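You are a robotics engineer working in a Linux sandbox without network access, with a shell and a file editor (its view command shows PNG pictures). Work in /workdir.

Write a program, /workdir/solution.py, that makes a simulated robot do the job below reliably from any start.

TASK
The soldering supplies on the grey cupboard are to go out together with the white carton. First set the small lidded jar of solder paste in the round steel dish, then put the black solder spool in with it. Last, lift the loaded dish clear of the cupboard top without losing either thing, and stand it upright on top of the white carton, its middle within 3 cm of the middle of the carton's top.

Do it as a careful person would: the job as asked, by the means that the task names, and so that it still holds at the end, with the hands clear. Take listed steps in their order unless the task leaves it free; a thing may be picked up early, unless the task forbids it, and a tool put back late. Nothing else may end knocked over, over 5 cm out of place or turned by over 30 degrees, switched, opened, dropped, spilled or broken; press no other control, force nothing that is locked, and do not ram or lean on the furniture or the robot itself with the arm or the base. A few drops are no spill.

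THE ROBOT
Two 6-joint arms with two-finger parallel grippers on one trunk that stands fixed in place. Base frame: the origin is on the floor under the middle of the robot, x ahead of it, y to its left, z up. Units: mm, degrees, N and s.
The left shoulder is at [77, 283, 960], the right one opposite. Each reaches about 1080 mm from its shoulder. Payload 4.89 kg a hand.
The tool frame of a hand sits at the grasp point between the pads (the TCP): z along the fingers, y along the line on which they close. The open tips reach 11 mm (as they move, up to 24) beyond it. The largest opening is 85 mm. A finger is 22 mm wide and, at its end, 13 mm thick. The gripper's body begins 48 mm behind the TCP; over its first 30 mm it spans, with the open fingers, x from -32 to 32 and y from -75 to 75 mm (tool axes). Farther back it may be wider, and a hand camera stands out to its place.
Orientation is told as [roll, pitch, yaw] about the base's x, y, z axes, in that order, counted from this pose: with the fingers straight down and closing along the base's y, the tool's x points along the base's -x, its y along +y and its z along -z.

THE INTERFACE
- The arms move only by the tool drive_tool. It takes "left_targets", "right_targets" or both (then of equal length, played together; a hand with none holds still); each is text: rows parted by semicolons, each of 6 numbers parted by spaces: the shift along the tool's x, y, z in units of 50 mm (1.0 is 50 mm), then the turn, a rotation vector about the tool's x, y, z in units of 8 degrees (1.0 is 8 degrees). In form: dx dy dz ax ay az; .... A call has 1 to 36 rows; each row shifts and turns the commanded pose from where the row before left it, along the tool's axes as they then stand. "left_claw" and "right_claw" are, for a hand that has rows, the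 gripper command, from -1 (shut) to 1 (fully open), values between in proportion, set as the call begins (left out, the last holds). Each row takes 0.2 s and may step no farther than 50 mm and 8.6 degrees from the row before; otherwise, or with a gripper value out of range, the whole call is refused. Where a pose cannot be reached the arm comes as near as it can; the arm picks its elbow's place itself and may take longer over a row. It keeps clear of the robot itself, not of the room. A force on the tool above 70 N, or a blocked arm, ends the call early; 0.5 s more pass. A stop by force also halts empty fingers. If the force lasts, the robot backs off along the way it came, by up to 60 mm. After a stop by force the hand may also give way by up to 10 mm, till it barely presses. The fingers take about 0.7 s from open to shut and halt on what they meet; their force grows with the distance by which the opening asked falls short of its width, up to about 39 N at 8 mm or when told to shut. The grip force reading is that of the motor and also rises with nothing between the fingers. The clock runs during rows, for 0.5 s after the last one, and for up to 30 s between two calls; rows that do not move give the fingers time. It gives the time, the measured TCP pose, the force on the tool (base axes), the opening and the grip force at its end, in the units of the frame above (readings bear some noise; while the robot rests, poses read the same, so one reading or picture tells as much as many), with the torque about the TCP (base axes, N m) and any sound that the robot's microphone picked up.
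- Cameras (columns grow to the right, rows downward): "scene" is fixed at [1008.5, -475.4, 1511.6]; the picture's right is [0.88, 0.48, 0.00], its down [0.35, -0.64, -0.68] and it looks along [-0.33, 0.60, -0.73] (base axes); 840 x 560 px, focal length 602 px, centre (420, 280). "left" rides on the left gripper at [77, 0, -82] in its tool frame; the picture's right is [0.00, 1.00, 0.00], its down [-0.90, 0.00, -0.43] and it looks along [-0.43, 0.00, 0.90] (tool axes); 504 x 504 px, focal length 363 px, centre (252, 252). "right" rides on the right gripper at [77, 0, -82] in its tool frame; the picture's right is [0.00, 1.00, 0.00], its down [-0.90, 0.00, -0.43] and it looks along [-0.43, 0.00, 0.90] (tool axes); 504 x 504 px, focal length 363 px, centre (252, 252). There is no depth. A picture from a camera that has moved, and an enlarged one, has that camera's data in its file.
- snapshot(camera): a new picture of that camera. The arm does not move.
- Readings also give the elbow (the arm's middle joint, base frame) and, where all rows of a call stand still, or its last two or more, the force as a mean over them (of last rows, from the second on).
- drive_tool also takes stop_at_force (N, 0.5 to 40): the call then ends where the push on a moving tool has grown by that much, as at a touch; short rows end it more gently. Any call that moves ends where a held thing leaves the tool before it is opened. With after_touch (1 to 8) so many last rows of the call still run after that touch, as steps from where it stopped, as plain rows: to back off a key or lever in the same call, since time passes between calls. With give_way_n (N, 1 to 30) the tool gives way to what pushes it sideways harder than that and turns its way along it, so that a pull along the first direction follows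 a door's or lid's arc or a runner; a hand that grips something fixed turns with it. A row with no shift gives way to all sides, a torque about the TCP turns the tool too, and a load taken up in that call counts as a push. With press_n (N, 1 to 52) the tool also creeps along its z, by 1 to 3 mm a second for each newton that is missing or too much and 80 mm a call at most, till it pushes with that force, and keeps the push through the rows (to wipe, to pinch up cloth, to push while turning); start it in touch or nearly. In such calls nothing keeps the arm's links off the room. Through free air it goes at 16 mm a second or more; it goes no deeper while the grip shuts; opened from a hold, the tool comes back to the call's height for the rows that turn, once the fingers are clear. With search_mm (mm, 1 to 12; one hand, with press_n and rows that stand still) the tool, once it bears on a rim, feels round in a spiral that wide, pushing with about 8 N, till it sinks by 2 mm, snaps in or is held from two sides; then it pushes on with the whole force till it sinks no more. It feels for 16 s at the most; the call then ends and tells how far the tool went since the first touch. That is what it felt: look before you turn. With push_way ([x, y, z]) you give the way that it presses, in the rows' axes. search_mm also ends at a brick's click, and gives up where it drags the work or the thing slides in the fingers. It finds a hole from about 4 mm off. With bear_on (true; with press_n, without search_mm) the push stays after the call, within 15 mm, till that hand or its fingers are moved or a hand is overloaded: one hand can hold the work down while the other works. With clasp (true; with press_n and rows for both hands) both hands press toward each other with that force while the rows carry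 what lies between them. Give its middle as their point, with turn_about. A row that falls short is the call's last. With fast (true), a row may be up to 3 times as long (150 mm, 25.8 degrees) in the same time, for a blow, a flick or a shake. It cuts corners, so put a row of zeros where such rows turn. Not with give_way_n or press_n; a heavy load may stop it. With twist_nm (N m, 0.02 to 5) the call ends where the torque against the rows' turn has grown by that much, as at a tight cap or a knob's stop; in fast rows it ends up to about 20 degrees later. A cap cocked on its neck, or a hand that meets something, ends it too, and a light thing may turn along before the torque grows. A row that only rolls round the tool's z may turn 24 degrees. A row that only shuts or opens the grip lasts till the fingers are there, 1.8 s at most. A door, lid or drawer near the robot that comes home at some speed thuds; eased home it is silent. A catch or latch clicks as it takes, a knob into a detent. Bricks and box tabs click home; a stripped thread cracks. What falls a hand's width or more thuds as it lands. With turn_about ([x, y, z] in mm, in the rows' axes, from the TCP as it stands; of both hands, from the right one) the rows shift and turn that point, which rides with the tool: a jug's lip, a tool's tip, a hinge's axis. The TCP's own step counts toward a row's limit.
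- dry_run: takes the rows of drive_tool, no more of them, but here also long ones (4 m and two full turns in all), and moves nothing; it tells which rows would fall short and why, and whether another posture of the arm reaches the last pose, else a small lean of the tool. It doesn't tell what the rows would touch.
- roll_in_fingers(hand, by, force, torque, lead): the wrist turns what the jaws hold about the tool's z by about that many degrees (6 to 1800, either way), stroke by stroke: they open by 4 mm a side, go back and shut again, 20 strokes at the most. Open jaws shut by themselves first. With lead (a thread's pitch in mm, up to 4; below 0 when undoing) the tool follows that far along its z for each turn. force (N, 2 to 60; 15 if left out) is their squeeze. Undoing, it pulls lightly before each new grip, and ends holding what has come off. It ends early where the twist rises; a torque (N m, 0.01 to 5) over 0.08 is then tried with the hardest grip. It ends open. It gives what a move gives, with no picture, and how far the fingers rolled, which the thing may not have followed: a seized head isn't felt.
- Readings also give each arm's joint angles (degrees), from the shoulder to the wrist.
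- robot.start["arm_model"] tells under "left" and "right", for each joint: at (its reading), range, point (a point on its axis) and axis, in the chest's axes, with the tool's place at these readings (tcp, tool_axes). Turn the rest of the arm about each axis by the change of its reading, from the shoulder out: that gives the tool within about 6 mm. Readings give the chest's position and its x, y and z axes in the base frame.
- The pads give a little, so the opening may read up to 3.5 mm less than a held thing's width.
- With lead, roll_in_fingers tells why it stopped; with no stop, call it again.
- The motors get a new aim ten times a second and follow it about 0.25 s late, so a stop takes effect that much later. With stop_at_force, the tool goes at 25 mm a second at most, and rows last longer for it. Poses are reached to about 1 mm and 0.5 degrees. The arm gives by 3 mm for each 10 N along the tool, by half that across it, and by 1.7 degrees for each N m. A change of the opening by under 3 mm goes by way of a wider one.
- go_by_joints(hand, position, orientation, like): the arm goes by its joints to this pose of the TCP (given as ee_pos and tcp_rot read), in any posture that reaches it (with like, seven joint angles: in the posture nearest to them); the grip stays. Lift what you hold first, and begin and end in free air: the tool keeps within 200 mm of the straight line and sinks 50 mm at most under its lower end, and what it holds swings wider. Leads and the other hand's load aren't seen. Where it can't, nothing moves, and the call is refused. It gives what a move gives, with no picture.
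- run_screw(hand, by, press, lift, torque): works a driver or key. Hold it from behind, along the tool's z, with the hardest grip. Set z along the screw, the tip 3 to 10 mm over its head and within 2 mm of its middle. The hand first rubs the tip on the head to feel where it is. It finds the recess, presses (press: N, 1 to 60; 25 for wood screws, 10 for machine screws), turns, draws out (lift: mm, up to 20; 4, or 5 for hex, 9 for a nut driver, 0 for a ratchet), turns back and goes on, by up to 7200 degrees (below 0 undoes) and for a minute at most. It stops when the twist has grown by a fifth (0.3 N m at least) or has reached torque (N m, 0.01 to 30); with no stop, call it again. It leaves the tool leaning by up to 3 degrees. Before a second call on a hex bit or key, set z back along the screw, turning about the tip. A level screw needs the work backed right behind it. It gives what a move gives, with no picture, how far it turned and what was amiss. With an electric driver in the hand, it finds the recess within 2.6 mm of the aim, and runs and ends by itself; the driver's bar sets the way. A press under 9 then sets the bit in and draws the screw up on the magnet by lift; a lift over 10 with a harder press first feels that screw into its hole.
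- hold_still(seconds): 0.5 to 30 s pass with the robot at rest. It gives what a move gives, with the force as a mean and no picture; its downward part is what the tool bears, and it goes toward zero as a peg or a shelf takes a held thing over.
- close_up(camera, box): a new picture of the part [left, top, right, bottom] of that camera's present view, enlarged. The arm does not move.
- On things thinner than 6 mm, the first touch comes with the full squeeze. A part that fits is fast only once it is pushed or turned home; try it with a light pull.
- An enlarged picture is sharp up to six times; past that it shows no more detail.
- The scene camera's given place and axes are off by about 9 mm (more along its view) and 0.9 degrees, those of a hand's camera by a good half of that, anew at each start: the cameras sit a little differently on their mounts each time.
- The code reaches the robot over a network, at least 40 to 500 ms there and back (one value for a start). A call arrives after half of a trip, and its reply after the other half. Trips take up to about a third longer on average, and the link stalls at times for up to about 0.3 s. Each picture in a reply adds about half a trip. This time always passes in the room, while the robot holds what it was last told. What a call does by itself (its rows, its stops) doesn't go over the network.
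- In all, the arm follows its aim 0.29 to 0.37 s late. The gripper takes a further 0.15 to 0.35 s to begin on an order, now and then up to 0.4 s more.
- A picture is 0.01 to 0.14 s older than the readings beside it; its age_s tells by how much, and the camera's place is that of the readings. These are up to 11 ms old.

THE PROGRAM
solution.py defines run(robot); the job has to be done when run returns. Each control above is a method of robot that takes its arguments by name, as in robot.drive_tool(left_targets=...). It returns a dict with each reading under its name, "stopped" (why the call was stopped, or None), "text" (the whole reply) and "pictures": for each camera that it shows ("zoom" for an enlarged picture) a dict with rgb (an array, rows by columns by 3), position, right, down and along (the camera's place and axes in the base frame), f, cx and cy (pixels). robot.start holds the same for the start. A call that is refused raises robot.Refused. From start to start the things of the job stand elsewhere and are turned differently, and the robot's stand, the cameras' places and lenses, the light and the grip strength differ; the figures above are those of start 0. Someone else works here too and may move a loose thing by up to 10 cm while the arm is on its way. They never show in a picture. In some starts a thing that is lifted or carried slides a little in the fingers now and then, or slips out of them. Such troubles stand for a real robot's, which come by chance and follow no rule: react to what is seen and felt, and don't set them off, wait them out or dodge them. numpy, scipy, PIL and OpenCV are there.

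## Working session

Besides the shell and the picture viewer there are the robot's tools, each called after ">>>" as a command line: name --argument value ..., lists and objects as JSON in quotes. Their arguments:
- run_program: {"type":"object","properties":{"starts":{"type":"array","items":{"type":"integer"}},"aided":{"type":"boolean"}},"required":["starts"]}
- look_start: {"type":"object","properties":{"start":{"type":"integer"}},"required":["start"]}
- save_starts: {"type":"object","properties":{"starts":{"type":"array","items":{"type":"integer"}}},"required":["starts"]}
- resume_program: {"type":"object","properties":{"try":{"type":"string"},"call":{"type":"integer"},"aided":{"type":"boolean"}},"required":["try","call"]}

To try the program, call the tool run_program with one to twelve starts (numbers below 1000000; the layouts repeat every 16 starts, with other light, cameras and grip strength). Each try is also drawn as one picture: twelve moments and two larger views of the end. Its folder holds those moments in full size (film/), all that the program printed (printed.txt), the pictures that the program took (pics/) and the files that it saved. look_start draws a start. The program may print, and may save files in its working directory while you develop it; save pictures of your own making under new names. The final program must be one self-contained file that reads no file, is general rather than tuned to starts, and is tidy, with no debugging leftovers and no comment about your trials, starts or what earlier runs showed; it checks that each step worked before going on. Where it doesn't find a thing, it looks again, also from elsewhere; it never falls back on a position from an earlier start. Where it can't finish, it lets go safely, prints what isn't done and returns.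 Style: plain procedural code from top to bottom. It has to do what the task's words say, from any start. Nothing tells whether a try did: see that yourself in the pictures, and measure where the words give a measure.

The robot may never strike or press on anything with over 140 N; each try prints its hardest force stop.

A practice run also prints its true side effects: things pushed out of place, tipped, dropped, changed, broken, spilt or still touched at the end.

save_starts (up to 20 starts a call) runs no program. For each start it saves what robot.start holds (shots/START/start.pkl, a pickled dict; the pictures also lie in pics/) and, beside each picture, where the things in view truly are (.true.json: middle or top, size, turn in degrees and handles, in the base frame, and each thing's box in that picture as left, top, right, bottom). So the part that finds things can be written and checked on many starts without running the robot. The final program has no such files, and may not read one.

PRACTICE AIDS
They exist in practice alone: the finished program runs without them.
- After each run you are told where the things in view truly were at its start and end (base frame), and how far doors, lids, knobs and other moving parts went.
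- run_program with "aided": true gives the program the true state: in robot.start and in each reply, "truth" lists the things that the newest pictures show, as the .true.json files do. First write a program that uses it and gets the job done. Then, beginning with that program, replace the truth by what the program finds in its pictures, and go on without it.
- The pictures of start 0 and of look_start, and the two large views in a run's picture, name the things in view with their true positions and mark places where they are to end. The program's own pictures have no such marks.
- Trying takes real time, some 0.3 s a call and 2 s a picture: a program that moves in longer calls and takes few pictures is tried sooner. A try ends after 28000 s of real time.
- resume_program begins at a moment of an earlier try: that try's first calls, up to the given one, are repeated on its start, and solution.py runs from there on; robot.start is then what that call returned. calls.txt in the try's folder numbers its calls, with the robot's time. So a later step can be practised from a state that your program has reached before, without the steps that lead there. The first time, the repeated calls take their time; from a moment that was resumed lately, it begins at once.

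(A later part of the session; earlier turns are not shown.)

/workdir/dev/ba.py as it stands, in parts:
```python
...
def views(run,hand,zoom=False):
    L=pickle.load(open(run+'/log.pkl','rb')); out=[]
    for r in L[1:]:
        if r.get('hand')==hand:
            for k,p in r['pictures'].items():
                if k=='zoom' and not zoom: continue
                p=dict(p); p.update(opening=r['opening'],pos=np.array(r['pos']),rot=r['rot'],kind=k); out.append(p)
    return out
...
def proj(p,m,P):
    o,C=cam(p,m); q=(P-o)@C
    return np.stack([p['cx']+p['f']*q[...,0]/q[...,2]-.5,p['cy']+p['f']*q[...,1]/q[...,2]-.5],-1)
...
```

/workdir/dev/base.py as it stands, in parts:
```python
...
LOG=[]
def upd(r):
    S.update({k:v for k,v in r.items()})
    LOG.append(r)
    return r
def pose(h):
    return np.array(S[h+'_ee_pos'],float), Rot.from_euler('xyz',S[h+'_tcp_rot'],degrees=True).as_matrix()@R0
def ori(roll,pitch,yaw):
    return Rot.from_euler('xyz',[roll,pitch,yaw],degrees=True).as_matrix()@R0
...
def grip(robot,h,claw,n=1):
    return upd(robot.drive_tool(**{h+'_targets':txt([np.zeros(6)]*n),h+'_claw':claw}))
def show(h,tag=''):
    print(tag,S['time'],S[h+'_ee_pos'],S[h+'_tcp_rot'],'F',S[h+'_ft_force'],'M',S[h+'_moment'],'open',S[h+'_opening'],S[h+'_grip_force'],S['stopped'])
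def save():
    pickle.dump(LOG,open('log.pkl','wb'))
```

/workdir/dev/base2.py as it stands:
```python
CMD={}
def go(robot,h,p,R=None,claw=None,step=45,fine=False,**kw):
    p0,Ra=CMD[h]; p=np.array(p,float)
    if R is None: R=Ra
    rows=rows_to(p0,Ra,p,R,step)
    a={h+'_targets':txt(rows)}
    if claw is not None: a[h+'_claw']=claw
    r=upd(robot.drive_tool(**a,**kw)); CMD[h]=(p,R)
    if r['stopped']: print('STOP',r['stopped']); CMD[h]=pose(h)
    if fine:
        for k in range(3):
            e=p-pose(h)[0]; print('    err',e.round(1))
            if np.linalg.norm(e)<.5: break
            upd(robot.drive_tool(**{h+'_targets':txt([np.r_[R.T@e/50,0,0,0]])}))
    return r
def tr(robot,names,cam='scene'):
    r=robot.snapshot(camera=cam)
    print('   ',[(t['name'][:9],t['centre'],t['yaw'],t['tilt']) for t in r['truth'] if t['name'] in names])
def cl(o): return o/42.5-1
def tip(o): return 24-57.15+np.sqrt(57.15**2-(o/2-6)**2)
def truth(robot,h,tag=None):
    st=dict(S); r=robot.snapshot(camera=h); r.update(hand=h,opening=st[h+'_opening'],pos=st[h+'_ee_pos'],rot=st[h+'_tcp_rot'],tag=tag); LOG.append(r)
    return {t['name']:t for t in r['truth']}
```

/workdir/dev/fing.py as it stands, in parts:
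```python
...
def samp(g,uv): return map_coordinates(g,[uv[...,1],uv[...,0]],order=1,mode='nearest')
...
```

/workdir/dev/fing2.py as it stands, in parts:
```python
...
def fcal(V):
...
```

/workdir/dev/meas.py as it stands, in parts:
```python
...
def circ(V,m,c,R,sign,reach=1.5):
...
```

View /workdir/dev/a.png

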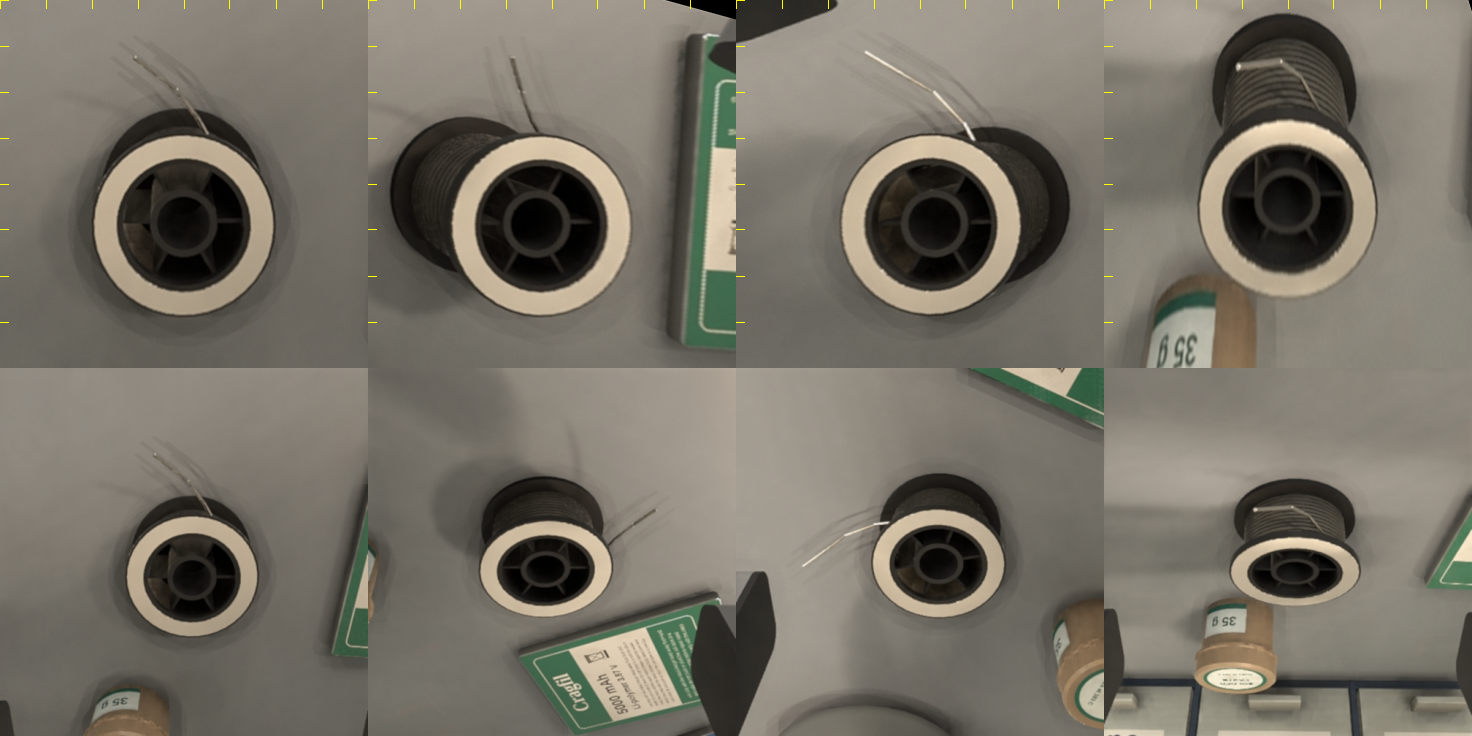

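```bash
cd /workdir; cat > dev/room.py <<'EOF'
import sys,json; sys.path.insert(0,'dev')
from meas import *
from scipy.ndimage import maximum_filter
A=[]
for i in range(16):
    d=pickle.load(open(f'shots/{i}/start.pkl','rb'))
    j=[t for t in json.load(open(f'shots/{i}/pics/000_scene.true.json'))['things'] if t['name']=='solder paste jar'][0]['centre']; off=np.array([j[0]-920,j[1]-150,0])
    for h in ['left','right']:
        p=dict(d['pictures'][h]); p['opening']=d[h+'_opening']; m,e,sc=fcal([p]); p['position']=p['position']-off; A.append((p,m))
for s,off in [(0,0),(3,0),(9,0),(21,50)]:
    for h in ['left','right']:
        V=views(f'runs/005_start{s}',h); m=mounts[s,h] if h=='left' else fcal([V[0],V[2]])[0]
        for p in V: p['position']=p['position']-[0,off,0]; A.append((p,m))
pickle.dump(A,open('dev/allviews.pkl','wb'))
EOF
python3 dev/room.py; cat > dev/room2.py <<'EOF'
import sys; sys.path.insert(0,'dev')
from meas import *
from scipy.ndimage import maximum_filter
A=pickle.load(open('dev/allviews.pkl','rb'))
def grad(p):
    g=np.log(cv2.GaussianBlur(p['rgb'].astype('f'),(0,0),1)+15); return np.sqrt((cv2.Sobel(g,-1,1,0)**2+cv2.Sobel(g,-1,0,1)**2).mean(2))/8
G=[grad(p) for p,m in A]
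def lines(name,axis,span,r1,r2,top=4):
    o=[k for k in range(3) if k!=axis]; a=np.arange(*r1,1.5); b=np.arange(*r2,1.5); t=np.linspace(*span,10)
    P=np.zeros((len(a),len(b),len(t),3)); P[...,o[0]]=a[:,None,None]; P[...,o[1]]=b[None,:,None]; P[...,axis]=t
    S=0;N=0
    for (p,m),g in zip(A,G):
        uv=proj(p,m,P); ok=(uv>3).all(-1)&(uv[...,0]<500)&(uv[...,1]<500)&((uv[...,1]<310)|(abs(uv[...,0]-252)<100)&(p['opening']>80))&((P-p['position'])@p['along']>0)
        S=S+(np.minimum(samp(g,uv),.08)*ok).sum(-1); N=N+ok.sum(-1)
    S=S/(N+20); pk=np.argwhere((S==maximum_filter(S,5))); pk=pk[np.argsort(-S[tuple(pk.T)])][:top]
    print(name,[(float(a[i]),float(b[j]),round(float(S[i,j]),3)) for i,j in pk])
lines('front top (x,z)',1,(-300,400),(720,790),(780,820))
lines('front foot (x,z)',1,(-300,400),(720,820),(-20,100))
lines('left top (y,z)',0,(780,980),(390,480),(785,815))
lines('right top (y,z)',0,(780,1100),(-420,-340),(785,815))
lines('partition vertical (x,y)',2,(100,800),(600,780),(400,600),6)
lines('cab vertical (x,y)',2,(810,1000),(985,1010),(0,420),12)
lines('cab horiz (x,z)',1,(40,380),(985,1010),(795,1100),12)
lines('handle (x,z)',1,(155,175),(965,1000),(800,900),8)
lines('handle (y,z)',0,(982,994),(130,200),(800,900),8)
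lines('back (x,z)',1,(-350,0),(1120,1190),(785,815))
lines('right wall foot (y,z)',0,(300,700),(-750,-500),(-10,10))
EOF
time python3 dev/room2.py
```

```text
front top (x,z) [(753.0, 802.5, 0.067), (751.5, 798.0, 0.065), (733.5, 798.0, 0.04), (736.5, 819.0, 0.034)]
front foot (x,z) [(735.0, 80.5, 0.061), (721.5, 8.5, 0.019), (720.0, 32.5, 0.018), (720.0, 22.0, 0.018)]
left top (y,z) [(421.5, 798.5, 0.068), (450.0, 791.0, 0.053), (445.5, 810.5, 0.051), (390.0, 785.0, 0.019)]
right top (y,z) [(-381.0, 800.0, 0.042), (-340.5, 803.0, 0.036), (-349.5, 789.5, 0.034), (-366.0, 792.5, 0.018)]
partition vertical (x,y) [(649.5, 448.0, 0.067), (735.0, 418.0, 0.059), (645.0, 551.5, 0.051), (633.0, 536.5, 0.045), (738.0, 446.5, 0.042), (621.0, 593.5, 0.039)]
cab vertical (x,y) [(995.5, 207.0, 0.064), (997.0, 295.5, 0.063), (1007.5, 207.0, 0.063), (992.5, 213.0, 0.063), (988.0, 210.0, 0.063), (1007.5, 297.0, 0.062), (995.5, 303.0, 0.061), (1006.0, 213.0, 0.06), (994.0, 118.5, 0.06), (1004.5, 303.0, 0.06), (997.0, 385.5, 0.059), (994.0, 240.0, 0.059)]
cab horiz (x,z) [(1006.0, 846.0, 0.068), (998.5, 852.0, 0.068), (989.5, 858.0, 0.067), (985.0, 864.0, 0.066), (1003.0, 801.0, 0.065), (1009.0, 796.5, 0.064), (997.0, 805.5, 0.064), (985.0, 814.5, 0.063), (995.5, 906.0, 0.061), (1003.0, 901.5, 0.061), (1003.0, 825.0, 0.054), (986.5, 837.0, 0.054)]
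handle (x,z) [(977.0, 819.5, 0.07), (981.5, 816.5, 0.069), (987.5, 812.0, 0.069), (978.5, 864.5, 0.068), (987.5, 858.5, 0.068), (986.0, 858.5, 0.068), (984.5, 860.0, 0.068), (983.0, 861.5, 0.068)]
handle (y,z) [(191.5, 858.5, 0.068), (154.0, 857.0, 0.066), (166.0, 858.5, 0.065), (161.5, 858.5, 0.065), (146.5, 858.5, 0.065), (130.0, 858.5, 0.065), (152.5, 813.5, 0.063), (146.5, 812.0, 0.062)]
back (x,z) [(1159.0, 798.5, 0.039), (1174.0, 789.5, 0.038), (1178.5, 786.5, 0.038), (1163.5, 795.5, 0.038)]
right wall foot (y,z) [(-643.5, 8.0, 0.071), (-552.0, -8.5, 0.014), (-510.0, 0.5, 0.014), (-501.0, -4.0, 0.014)]
real	0m8.488s
user	0m8.015s
sys	0m0.684s
```

```bash
cd /workdir; cat > dev/e6.py <<'EOF'
def zoom(robot,h,P,half):
    pic=LOG[-1]['pictures'][h]; q=np.array(P)-pic['position']; u=252+pic['f']*(q@pic['right'])/(q@pic['along']); v=252+pic['f']*(q@pic['down'])/(q@pic['along'])
    w=int(half*pic['f']/(q@pic['along'])); box=[int(max(0,u-w)),int(max(0,v-w)),int(min(504,u+w)),int(min(504,v+w))]
    r=robot.close_up(camera=h,box=box); r.update(hand=h,opening=S[h+'_opening'],pos=0,rot=0,tag='zoom'); LOG.append(r)
def run(robot):
    upd(robot.start)
    for h in ['left','right']: CMD[h]=pose(h)
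    h='left'
    for p,e in [([560,150,950],[0,-10,0]),([620,170,900],[10,-15,0]),([620,200,880],[10,-30,-20]),([600,150,900],[15,-20,30])]:
        go(robot,h,p,ori(*e),claw=1); truth(robot,h,'spool'); zoom(robot,h,[680,205,830],70)
    go(robot,h,[560,150,950],ori(0,-10,0))
    save()
EOF
cat dev/base.py dev/base2.py dev/e6.py > solution.py
```

```text
(no output)
```

>>> run_program --starts '[11]' --aided true

```text
start 11: the program ran to its end; ended at 12 s after 13 calls; force stops 0; side effects: none; picture: runs/008_start11/film.png
truly, at the start (base frame, mm): solder paste jar middle [620.0, 150.0, 814.0], turned -90.0 degrees; steel dish middle [512.0, 41.0, 818.0], turned 91.0 degrees; solder spool middle [673.0, 209.0, 815.0], turned -90.0 degrees; sealed carton of phone screens middle [500.0, -150.0, 830.0], turned 91.0 degrees; flat battery middle [550.0, 260.0, 802.0], turned -94.0 degrees; battery charger middle [690.0, -60.0, 813.0], turned -90.0 degrees; blue keypad phone middle [530.0, -310.0, 806.0], turned -90.0 degrees; lid middle [620.0, 150.0, 825.0], turned -90.0 degrees; new battery middle [550.0, 350.0, 802.0], turned -84.0 degrees; buzzers drawer middle [769.0, 76.0, 1026.0], slid to 0.0 (shut 0.0, open 113.0); phone speaker middle [738.0, 165.0, 1019.0], turned -80.0 degrees; battery charger plug middle [843.0, -120.0, 930.0], turned -90.0 degrees; shields drawer middle [769.0, 76.0, 974.0], slid to -0.0 (shut 0.0, open 113.0); wiping cloth middle [694.0, -273.0, 803.0]; charging port board middle [738.0, 254.0, 966.0], turned -90.0 degrees; sockets drawer middle [769.0, 76.0, 922.0], slid to -0.0 (shut 0.0, open 113.0)
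truly, at the end (base frame, mm): solder paste jar middle [620.0, 150.0, 814.0], turned -90.0 degrees; steel dish middle [512.0, 41.0, 818.0], turned 91.0 degrees; solder spool middle [673.0, 209.0, 815.0], turned -90.0 degrees; sealed carton of phone screens middle [500.0, -150.0, 830.0], turned 91.0 degrees; lid middle [620.0, 150.0, 825.0], turned -90.0 degrees; flat battery middle [550.0, 260.0, 802.0], turned -94.0 degrees; phone speaker middle [738.0, 165.0, 1019.0], turned -80.0 degrees; flex strips drawer middle [769.0, 165.0, 974.0], slid to 0.0 (shut 0.0, open 113.0); antennas drawer middle [769.0, 165.0, 922.0], slid to -0.0 (shut 0.0, open 113.0); shields drawer middle [769.0, 76.0, 974.0], slid to -0.0 (shut 0.0, open 113.0); sockets drawer middle [769.0, 76.0, 922.0], slid to -0.0 (shut 0.0, open 113.0); speakers drawer middle [769.0, 165.0, 1026.0], slid to -0.0 (shut 0.0, open 113.0); lenses drawer middle [769.0, 165.0, 870.0], slid to -0.0 (shut 0.0, open 113.0); buzzers drawer middle [769.0, 76.0, 1026.0], slid to 0.0 (shut 0.0, open 113.0); picks drawer middle [769.0, 76.0, 870.0], slid to 0.0 (shut 0.0, open 113.0); mics drawer middle [769.0, 254.0, 922.0], slid to 0.0 (shut 0.0, open 113.0)
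truly, parts that move: buzzers drawer slides from 0 (shut) to 113 (open) mm: 0 at the start, 0 to 0 on the way, 0 at the end; shields drawer slides from 0 (shut) to 113 (open) mm: -0 at the start, -0 to -0 on the way, -0 at the end; sockets drawer slides from 0 (shut) to 113 (open) mm: -0 at the start, -0 to -0 on the way, -0 at the end; flex strips drawer slides from 0 (shut) to 113 (open) mm: 0 at the start, 0 to 0 on the way, 0 at the end; antennas drawer slides from 0 (shut) to 113 (open) mm: -0 at the start, -0 to -0 on the way, -0 at the end; speakers drawer slides from 0 (shut) to 113 (open) mm: -0 at the start, -0 to -0 on the way, -0 at the end; lenses drawer slides from 0 (shut) to 113 (open) mm: -0 at the start, -0 to -0 on the way, -0 at the end; picks drawer slides from 0 (shut) to 113 (open) mm: 0 at the start, 0 to 0 on the way, 0 at the end
```

```bash
cd /workdir; python3 - <<'EOF'
import sys; sys.path.insert(0,'dev')
from meas import *
V=views('runs/008_start11','left',True); m=fcal([v for v in V if v['kind']=='left'])[0]
Z=[v for v in V if v['kind']=='zoom']
print(circ(Z,m,[677,204,822],20,-1))
def box(im,p,lo,hi,col):
    for a in range(3):
        o=[k for k in range(3) if k!=a]
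        for i in (0,1):
            for j in (0,1):
                P=np.zeros((2,3)); P[:,a]=lo[a],hi[a]; P[:,o[0]]=(lo,hi)[i][o[0]]; P[:,o[1]]=(lo,hi)[j][o[1]]
                uv=(proj(p,m,P-[300,0,0])*16).astype(int); cv2.line(im,tuple(uv[0].tolist()),tuple(uv[1].tolist()),col,1,cv2.LINE_AA,4)
ims=[]
for p in Z[:3]:
    im=(255*(p['rgb']/255.)**.8).astype('uint8')
    for y in (165.5,254.5):
        for z in (817,869): box(im,p,(980,y-13,z-3),(997.5,y+13,z+3),(255,0,0))
    box(im,p,(997.5,121,800),(997.5,299,852),(0,255,0))
    ims.append(cv2.resize(im,(504,504)))
cv2.imwrite('dev/a.png',np.hstack(ims)[...,::-1])
EOF
```

```text
(array([677.83, 204.27, 822.81,  19.81]), np.float64(0.11))
```

View /workdir/dev/a.png

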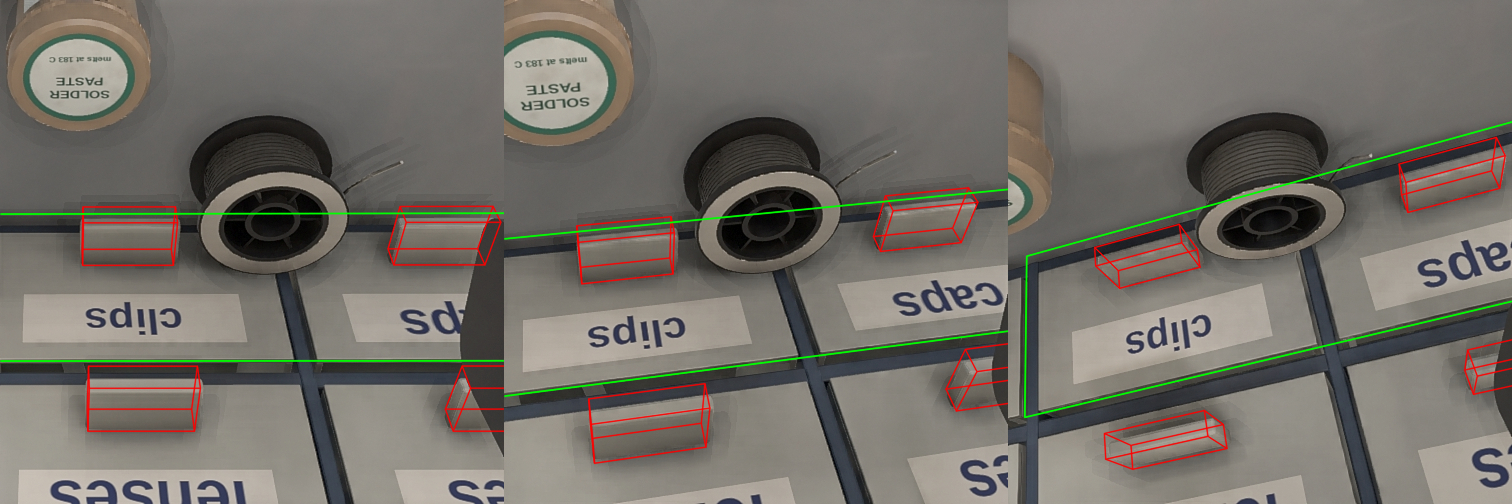

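```bash
cd /workdir; cat > dev/e7.py <<'EOF'
def run(robot):
    upd(robot.start)
    for h in ['left','right']: CMD[h]=pose(h)
    h='left'
    def st(tag,n='solder spool'):
        T=truth(robot,h); t=T.get(n,{}); print(tag,S[h+'_ee_pos'],S[h+'_ft_force'],S[h+'_opening'],t.get('centre'),t.get('yaw'),t.get('tilt'))
    R=ori(0,-40,0); edge=R@np.array([11,0,24.])
    go(robot,h,[560,170,950],ori(0,-10,0),claw=cl(4))
    c=np.array([674,204,822.])
    go(robot,h,c-edge+[0,0,30],R,step=25,fine=True); st('above')
    go(robot,h,c-edge+[0,0,-8],step=1.5,stop_at_force=3); st('touch')
    p=pose(h)[0]
    go(robot,h,p+[-25,0,0],step=4,press_n=4,push_way=list(R.T@[0,0,-1.])); st('drag1')
    CMD[h]=(pose(h)[0],R)
    go(robot,h,pose(h)[0]+[-20,15,0],step=4,press_n=4,push_way=list(R.T@[0,0,-1.])); st('drag2')
    CMD[h]=(pose(h)[0],R)
    go(robot,h,pose(h)[0]+[0,0,70],step=10); st('up')
    # leaning rim pinch, +y side
    d=np.array([512,41,0.]); R=Rot.from_euler('x',-8.3,degrees=True).as_matrix()@ori(0,-20,0)
    g=d+[0,46.2,824]-R@[0,0,24-11.]; up=np.array([0,.146,1])
    go(robot,h,g+60*up,R,claw=cl(18),fine=True); go(robot,h,g,step=10,stop_at_force=4); st('at rim','steel dish')
    grip(robot,h,-1); st('shut','steel dish'); show(h)
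    go(robot,h,g+[0,0,80],step=15); st('lifted','steel dish'); show(h)
    go(robot,h,g+[-12,-191,80],step=15); st('over','steel dish')
    go(robot,h,g+[-12,-191,66],step=5);go(robot,h,g+[-12,-191,54],step=1.5,stop_at_force=3); st('down','steel dish')
    grip(robot,h,cl(18)); go(robot,h,pose(h)[0]+60*up,step=15); st('clear','steel dish')
    save()
EOF
cat dev/base.py dev/base2.py dev/e7.py > solution.py
```

```text
(no output)
```

>>> run_program --starts '[11]' --aided true

```text
start 11: the program ran to its end; ended at 45 s after 30 calls; force stops 0; side effects: none; picture: runs/009_start11/film.png
truly, at the start (base frame, mm): solder paste jar middle [620.0, 150.0, 814.0], turned -90.0 degrees; steel dish middle [512.0, 41.0, 818.0], turned 91.0 degrees; solder spool middle [673.0, 209.0, 815.0], turned -90.0 degrees; sealed carton of phone screens middle [500.0, -150.0, 830.0], turned 91.0 degrees; flat battery middle [550.0, 260.0, 802.0], turned -94.0 degrees; battery charger middle [690.0, -60.0, 813.0], turned -90.0 degrees; blue keypad phone middle [530.0, -310.0, 806.0], turned -90.0 degrees; lid middle [620.0, 150.0, 825.0], turned -90.0 degrees; new battery middle [550.0, 350.0, 802.0], turned -84.0 degrees; buzzers drawer middle [769.0, 76.0, 1026.0], slid to 0.0 (shut 0.0, open 113.0); phone speaker middle [738.0, 165.0, 1019.0], turned -80.0 degrees; battery charger plug middle [843.0, -120.0, 930.0], turned -90.0 degrees; shields drawer middle [769.0, 76.0, 974.0], slid to -0.0 (shut 0.0, open 113.0); wiping cloth middle [694.0, -273.0, 803.0]; charging port board middle [738.0, 254.0, 966.0], turned -90.0 degrees; sockets drawer middle [769.0, 76.0, 922.0], slid to -0.0 (shut 0.0, open 113.0)
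truly, at the end (base frame, mm): solder paste jar middle [620.0, 150.0, 814.0], turned -90.0 degrees; steel dish middle [499.0, -149.0, 878.0], turned 90.0 degrees; sealed carton of phone screens middle [500.0, -150.0, 830.0], turned 91.0 degrees; battery charger middle [690.0, -60.0, 813.0], turned -90.0 degrees; blue keypad phone middle [530.0, -310.0, 806.0], turned -90.0 degrees; lid middle [620.0, 150.0, 825.0], turned -90.0 degrees; wiping cloth middle [694.0, -273.0, 803.0]; buzzers drawer middle [769.0, 76.0, 1026.0], slid to 0.0 (shut 0.0, open 113.0); shields drawer middle [769.0, 76.0, 974.0], slid to -0.0 (shut 0.0, open 113.0); sockets drawer middle [769.0, 76.0, 922.0], slid to -0.0 (shut 0.0, open 113.0); battery charger plug middle [843.0, -120.0, 930.0], turned -90.0 degrees; picks drawer middle [769.0, 76.0, 870.0], slid to 0.0 (shut 0.0, open 113.0); battery charger cord middle [811.0, -104.0, 830.0]; odds drawer middle [769.0, 76.0, 818.0], slid to -0.0 (shut 0.0, open 113.0); phone speaker middle [738.0, 165.0, 1019.0], turned -80.0 degrees; flex strips drawer middle [769.0, 165.0, 974.0], slid to 0.0 (shut 0.0, open 113.0)
truly, parts that move: buzzers drawer slides from 0 (shut) to 113 (open) mm: 0 at the start, 0 to 0 on the way, 0 at the end; shields drawer slides from 0 (shut) to 113 (open) mm: -0 at the start, -0 to -0 on the way, -0 at the end; sockets drawer slides from 0 (shut) to 113 (open) mm: -0 at the start, -0 to -0 on the way, -0 at the end; flex strips drawer slides from 0 (shut) to 113 (open) mm: 0 at the start, 0 to 0 on the way, 0 at the end; antennas drawer slides from 0 (shut) to 113 (open) mm: -0 at the start, -0 to -0 on the way, -0 at the end; speakers drawer slides from 0 (shut) to 113 (open) mm: -0 at the start, -0 to -0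 on the way, -0 at the end; lenses drawer slides from 0 (shut) to 113 (open) mm: -0 at the start, -0 to -0 on the way, -0 at the end; ports drawer slides from 0 (shut) to 113 (open) mm: 0 at the start, 0 to 0 on the way, 0 at the end
    err [ 0.4 -1.6  1. ]
    err [-0.   0.4  0.1]
above [667.0, 203.6, 877.4] [0.7, -0.3, 0.0] 4.4 [673.0, 209.0, 815.0] -90.0 0
STOP stopped in row 25 (left hand): the force on the tool changed by as much as was asked; the commanded pose now lies on the row's line, as far along as the tool got
touch [667.8, 203.0, 847.0] [-0.2, 1.1, 0.5] 4.4 [673.0, 209.0, 815.0] -90.0 0
drag1 [643.5, 203.6, 847.0] [0.8, 0.2, 4.0] 4.4 [652.0, 209.0, 815.0] -91.0 0
drag2 [623.3, 217.9, 847.1] [0.9, 0.3, 4.1] 4.4 [633.0, 224.0, 815.0] -92.0 0
up [623.8, 218.3, 914.4] [-0.1, 0.4, 0.6] 3.9 [632.0, 226.0, 815.0] -92.0 0
    err [-0.  -1.2  1.7]
    err [-0.5  0.2  0.3]
    err [0.5 0.3 0.5]
at rim [506.7, 89.1, 837.1] [0.5, 1.2, 0.1] 17.9 [512.0, 41.0, 818.0] 91.0 0
shut [506.7, 89.1, 837.0] [-0.1, -0.3, 0.1] 6.4 [511.0, 42.0, 818.0] 90.0 0
 30.5 [506.7, 89.1, 837.0] [-8.8, -19.7, 3.1] F [-0.1, -0.3, 0.1] M [0.0, 0.02, 0.0] open 6.4 26.2 None
lifted [506.9, 89.2, 916.3] [-0.2, 0.2, -0.4] 6.4 [511.0, 43.0, 898.0] 90.0 0
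 33.0 [506.9, 89.2, 916.3] [-8.8, -19.7, 3.1] F [-0.2, 0.2, -0.4] M [0.0, -0.02, -0.01] open 6.4 26.8 None
over [494.2, -101.1, 915.7] [1.0, -0.5, -0.5] 6.4 [499.0, -148.0, 897.0] 90.0 0
STOP stopped in row 7 (left hand): the force on the tool changed by as much as was asked; the commanded pose now lies on the row's line, as far along as the tool got
down [493.9, -102.1, 897.1] [0.2, 0.1, 1.5] 6.4 [499.0, -149.0, 878.0] 90.0 0
clear [494.4, -93.6, 957.0] [-0.4, -0.8, 0.3] 18.1 [499.0, -149.0, 878.0] 90.0 0
```

```bash
cd /workdir; ls; ls dev runs | head -100; cat dev/base.py dev/base2.py
```

```text
dev
pics
runs
shots
solution.py
start0
dev:
a.png
allviews.pkl
b.png
ba.py
base.py
base2.py
e1.py
e2.py
e3.py
e4.py
e5.py
e6.py
e7.py
fing.py
fing2.py
grid.py
m0.png
m1.png
m2.png
m3.png
meas.py
mont.py
mounts.pkl
room.py
room2.py

runs:
002_start0
003_start0
004_start16
005_start0
005_start21
005_start3
005_start9
006_start0
007_start0
008_start11
009_start11
import numpy as np, pickle, time
from scipy.spatial.transform import Rotation as Rot
R0=np.diag([-1.,1,-1])
S={}
LOG=[]
def upd(r):
    S.update({k:v for k,v in r.items()})
    LOG.append(r)
    return r
def pose(h):
    return np.array(S[h+'_ee_pos'],float), Rot.from_euler('xyz',S[h+'_tcp_rot'],degrees=True).as_matrix()@R0
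def ori(roll,pitch,yaw):
    return Rot.from_euler('xyz',[roll,pitch,yaw],degrees=True).as_matrix()@R0
def rows_to(p0,Ra,p1,Rb,step=45,turn=8):
    rv=Rot.from_matrix(Ra.T@Rb).as_rotvec()
    n=int(max(1,np.ceil(np.linalg.norm(p1-p0)/step),np.ceil(np.degrees(np.linalg.norm(rv))/turn)))
    rows=[]
    for i in range(n):
        Ri=Ra@Rot.from_rotvec(rv*i/n).as_matrix()
        rows.append(np.r_[Ri.T@(p1-p0)/n/50,np.degrees(rv)/n/8])
    return rows
def txt(rows): return '; '.join(' '.join('%.5f'%v for v in r) for r in rows)
def move(robot,h,p,R=None,claw=None,step=45,still=0,**kw):
    p0,Ra=pose(h)
    if R is None: R=Ra
    rows=rows_to(p0,Ra,np.array(p,float),R,step)+[np.zeros(6)]*still
    while rows:
        a={h+'_targets':txt(rows[:36])}; rows=rows[36:]
        if claw is not None: a[h+'_claw']=claw
        r=upd(robot.drive_tool(**a,**kw))
        if r['stopped']: print('STOP',r['stopped']); break
    return r
def grip(robot,h,claw,n=1):
    return upd(robot.drive_tool(**{h+'_targets':txt([np.zeros(6)]*n),h+'_claw':claw}))
def show(h,tag=''):
    print(tag,S['time'],S[h+'_ee_pos'],S[h+'_tcp_rot'],'F',S[h+'_ft_force'],'M',S[h+'_moment'],'open',S[h+'_opening'],S[h+'_grip_force'],S['stopped'])
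def save():
    pickle.dump(LOG,open('log.pkl','wb'))
CMD={}
def go(robot,h,p,R=None,claw=None,step=45,fine=False,**kw):
    p0,Ra=CMD[h]; p=np.array(p,float)
    if R is None: R=Ra
    rows=rows_to(p0,Ra,p,R,step)
    a={h+'_targets':txt(rows)}
    if claw is not None: a[h+'_claw']=claw
    r=upd(robot.drive_tool(**a,**kw)); CMD[h]=(p,R)
    if r['stopped']: print('STOP',r['stopped']); CMD[h]=pose(h)
    if fine:
        for k in range(3):
            e=p-pose(h)[0]; print('    err',e.round(1))
            if np.linalg.norm(e)<.5: break
            upd(robot.drive_tool(**{h+'_targets':txt([np.r_[R.T@e/50,0,0,0]])}))
    return r
def tr(robot,names,cam='scene'):
    r=robot.snapshot(camera=cam)
    print('   ',[(t['name'][:9],t['centre'],t['yaw'],t['tilt']) for t in r['truth'] if t['name'] in names])
def cl(o): return o/42.5-1
def tip(o): return 24-57.15+np.sqrt(57.15**2-(o/2-6)**2)
def truth(robot,h,tag=None):
    st=dict(S); r=robot.snapshot(camera=h); r.update(hand=h,opening=st[h+'_opening'],pos=st[h+'_ee_pos'],rot=st[h+'_tcp_rot'],tag=tag); LOG.append(r)
    return {t['name']:t for t in r['truth']}
```

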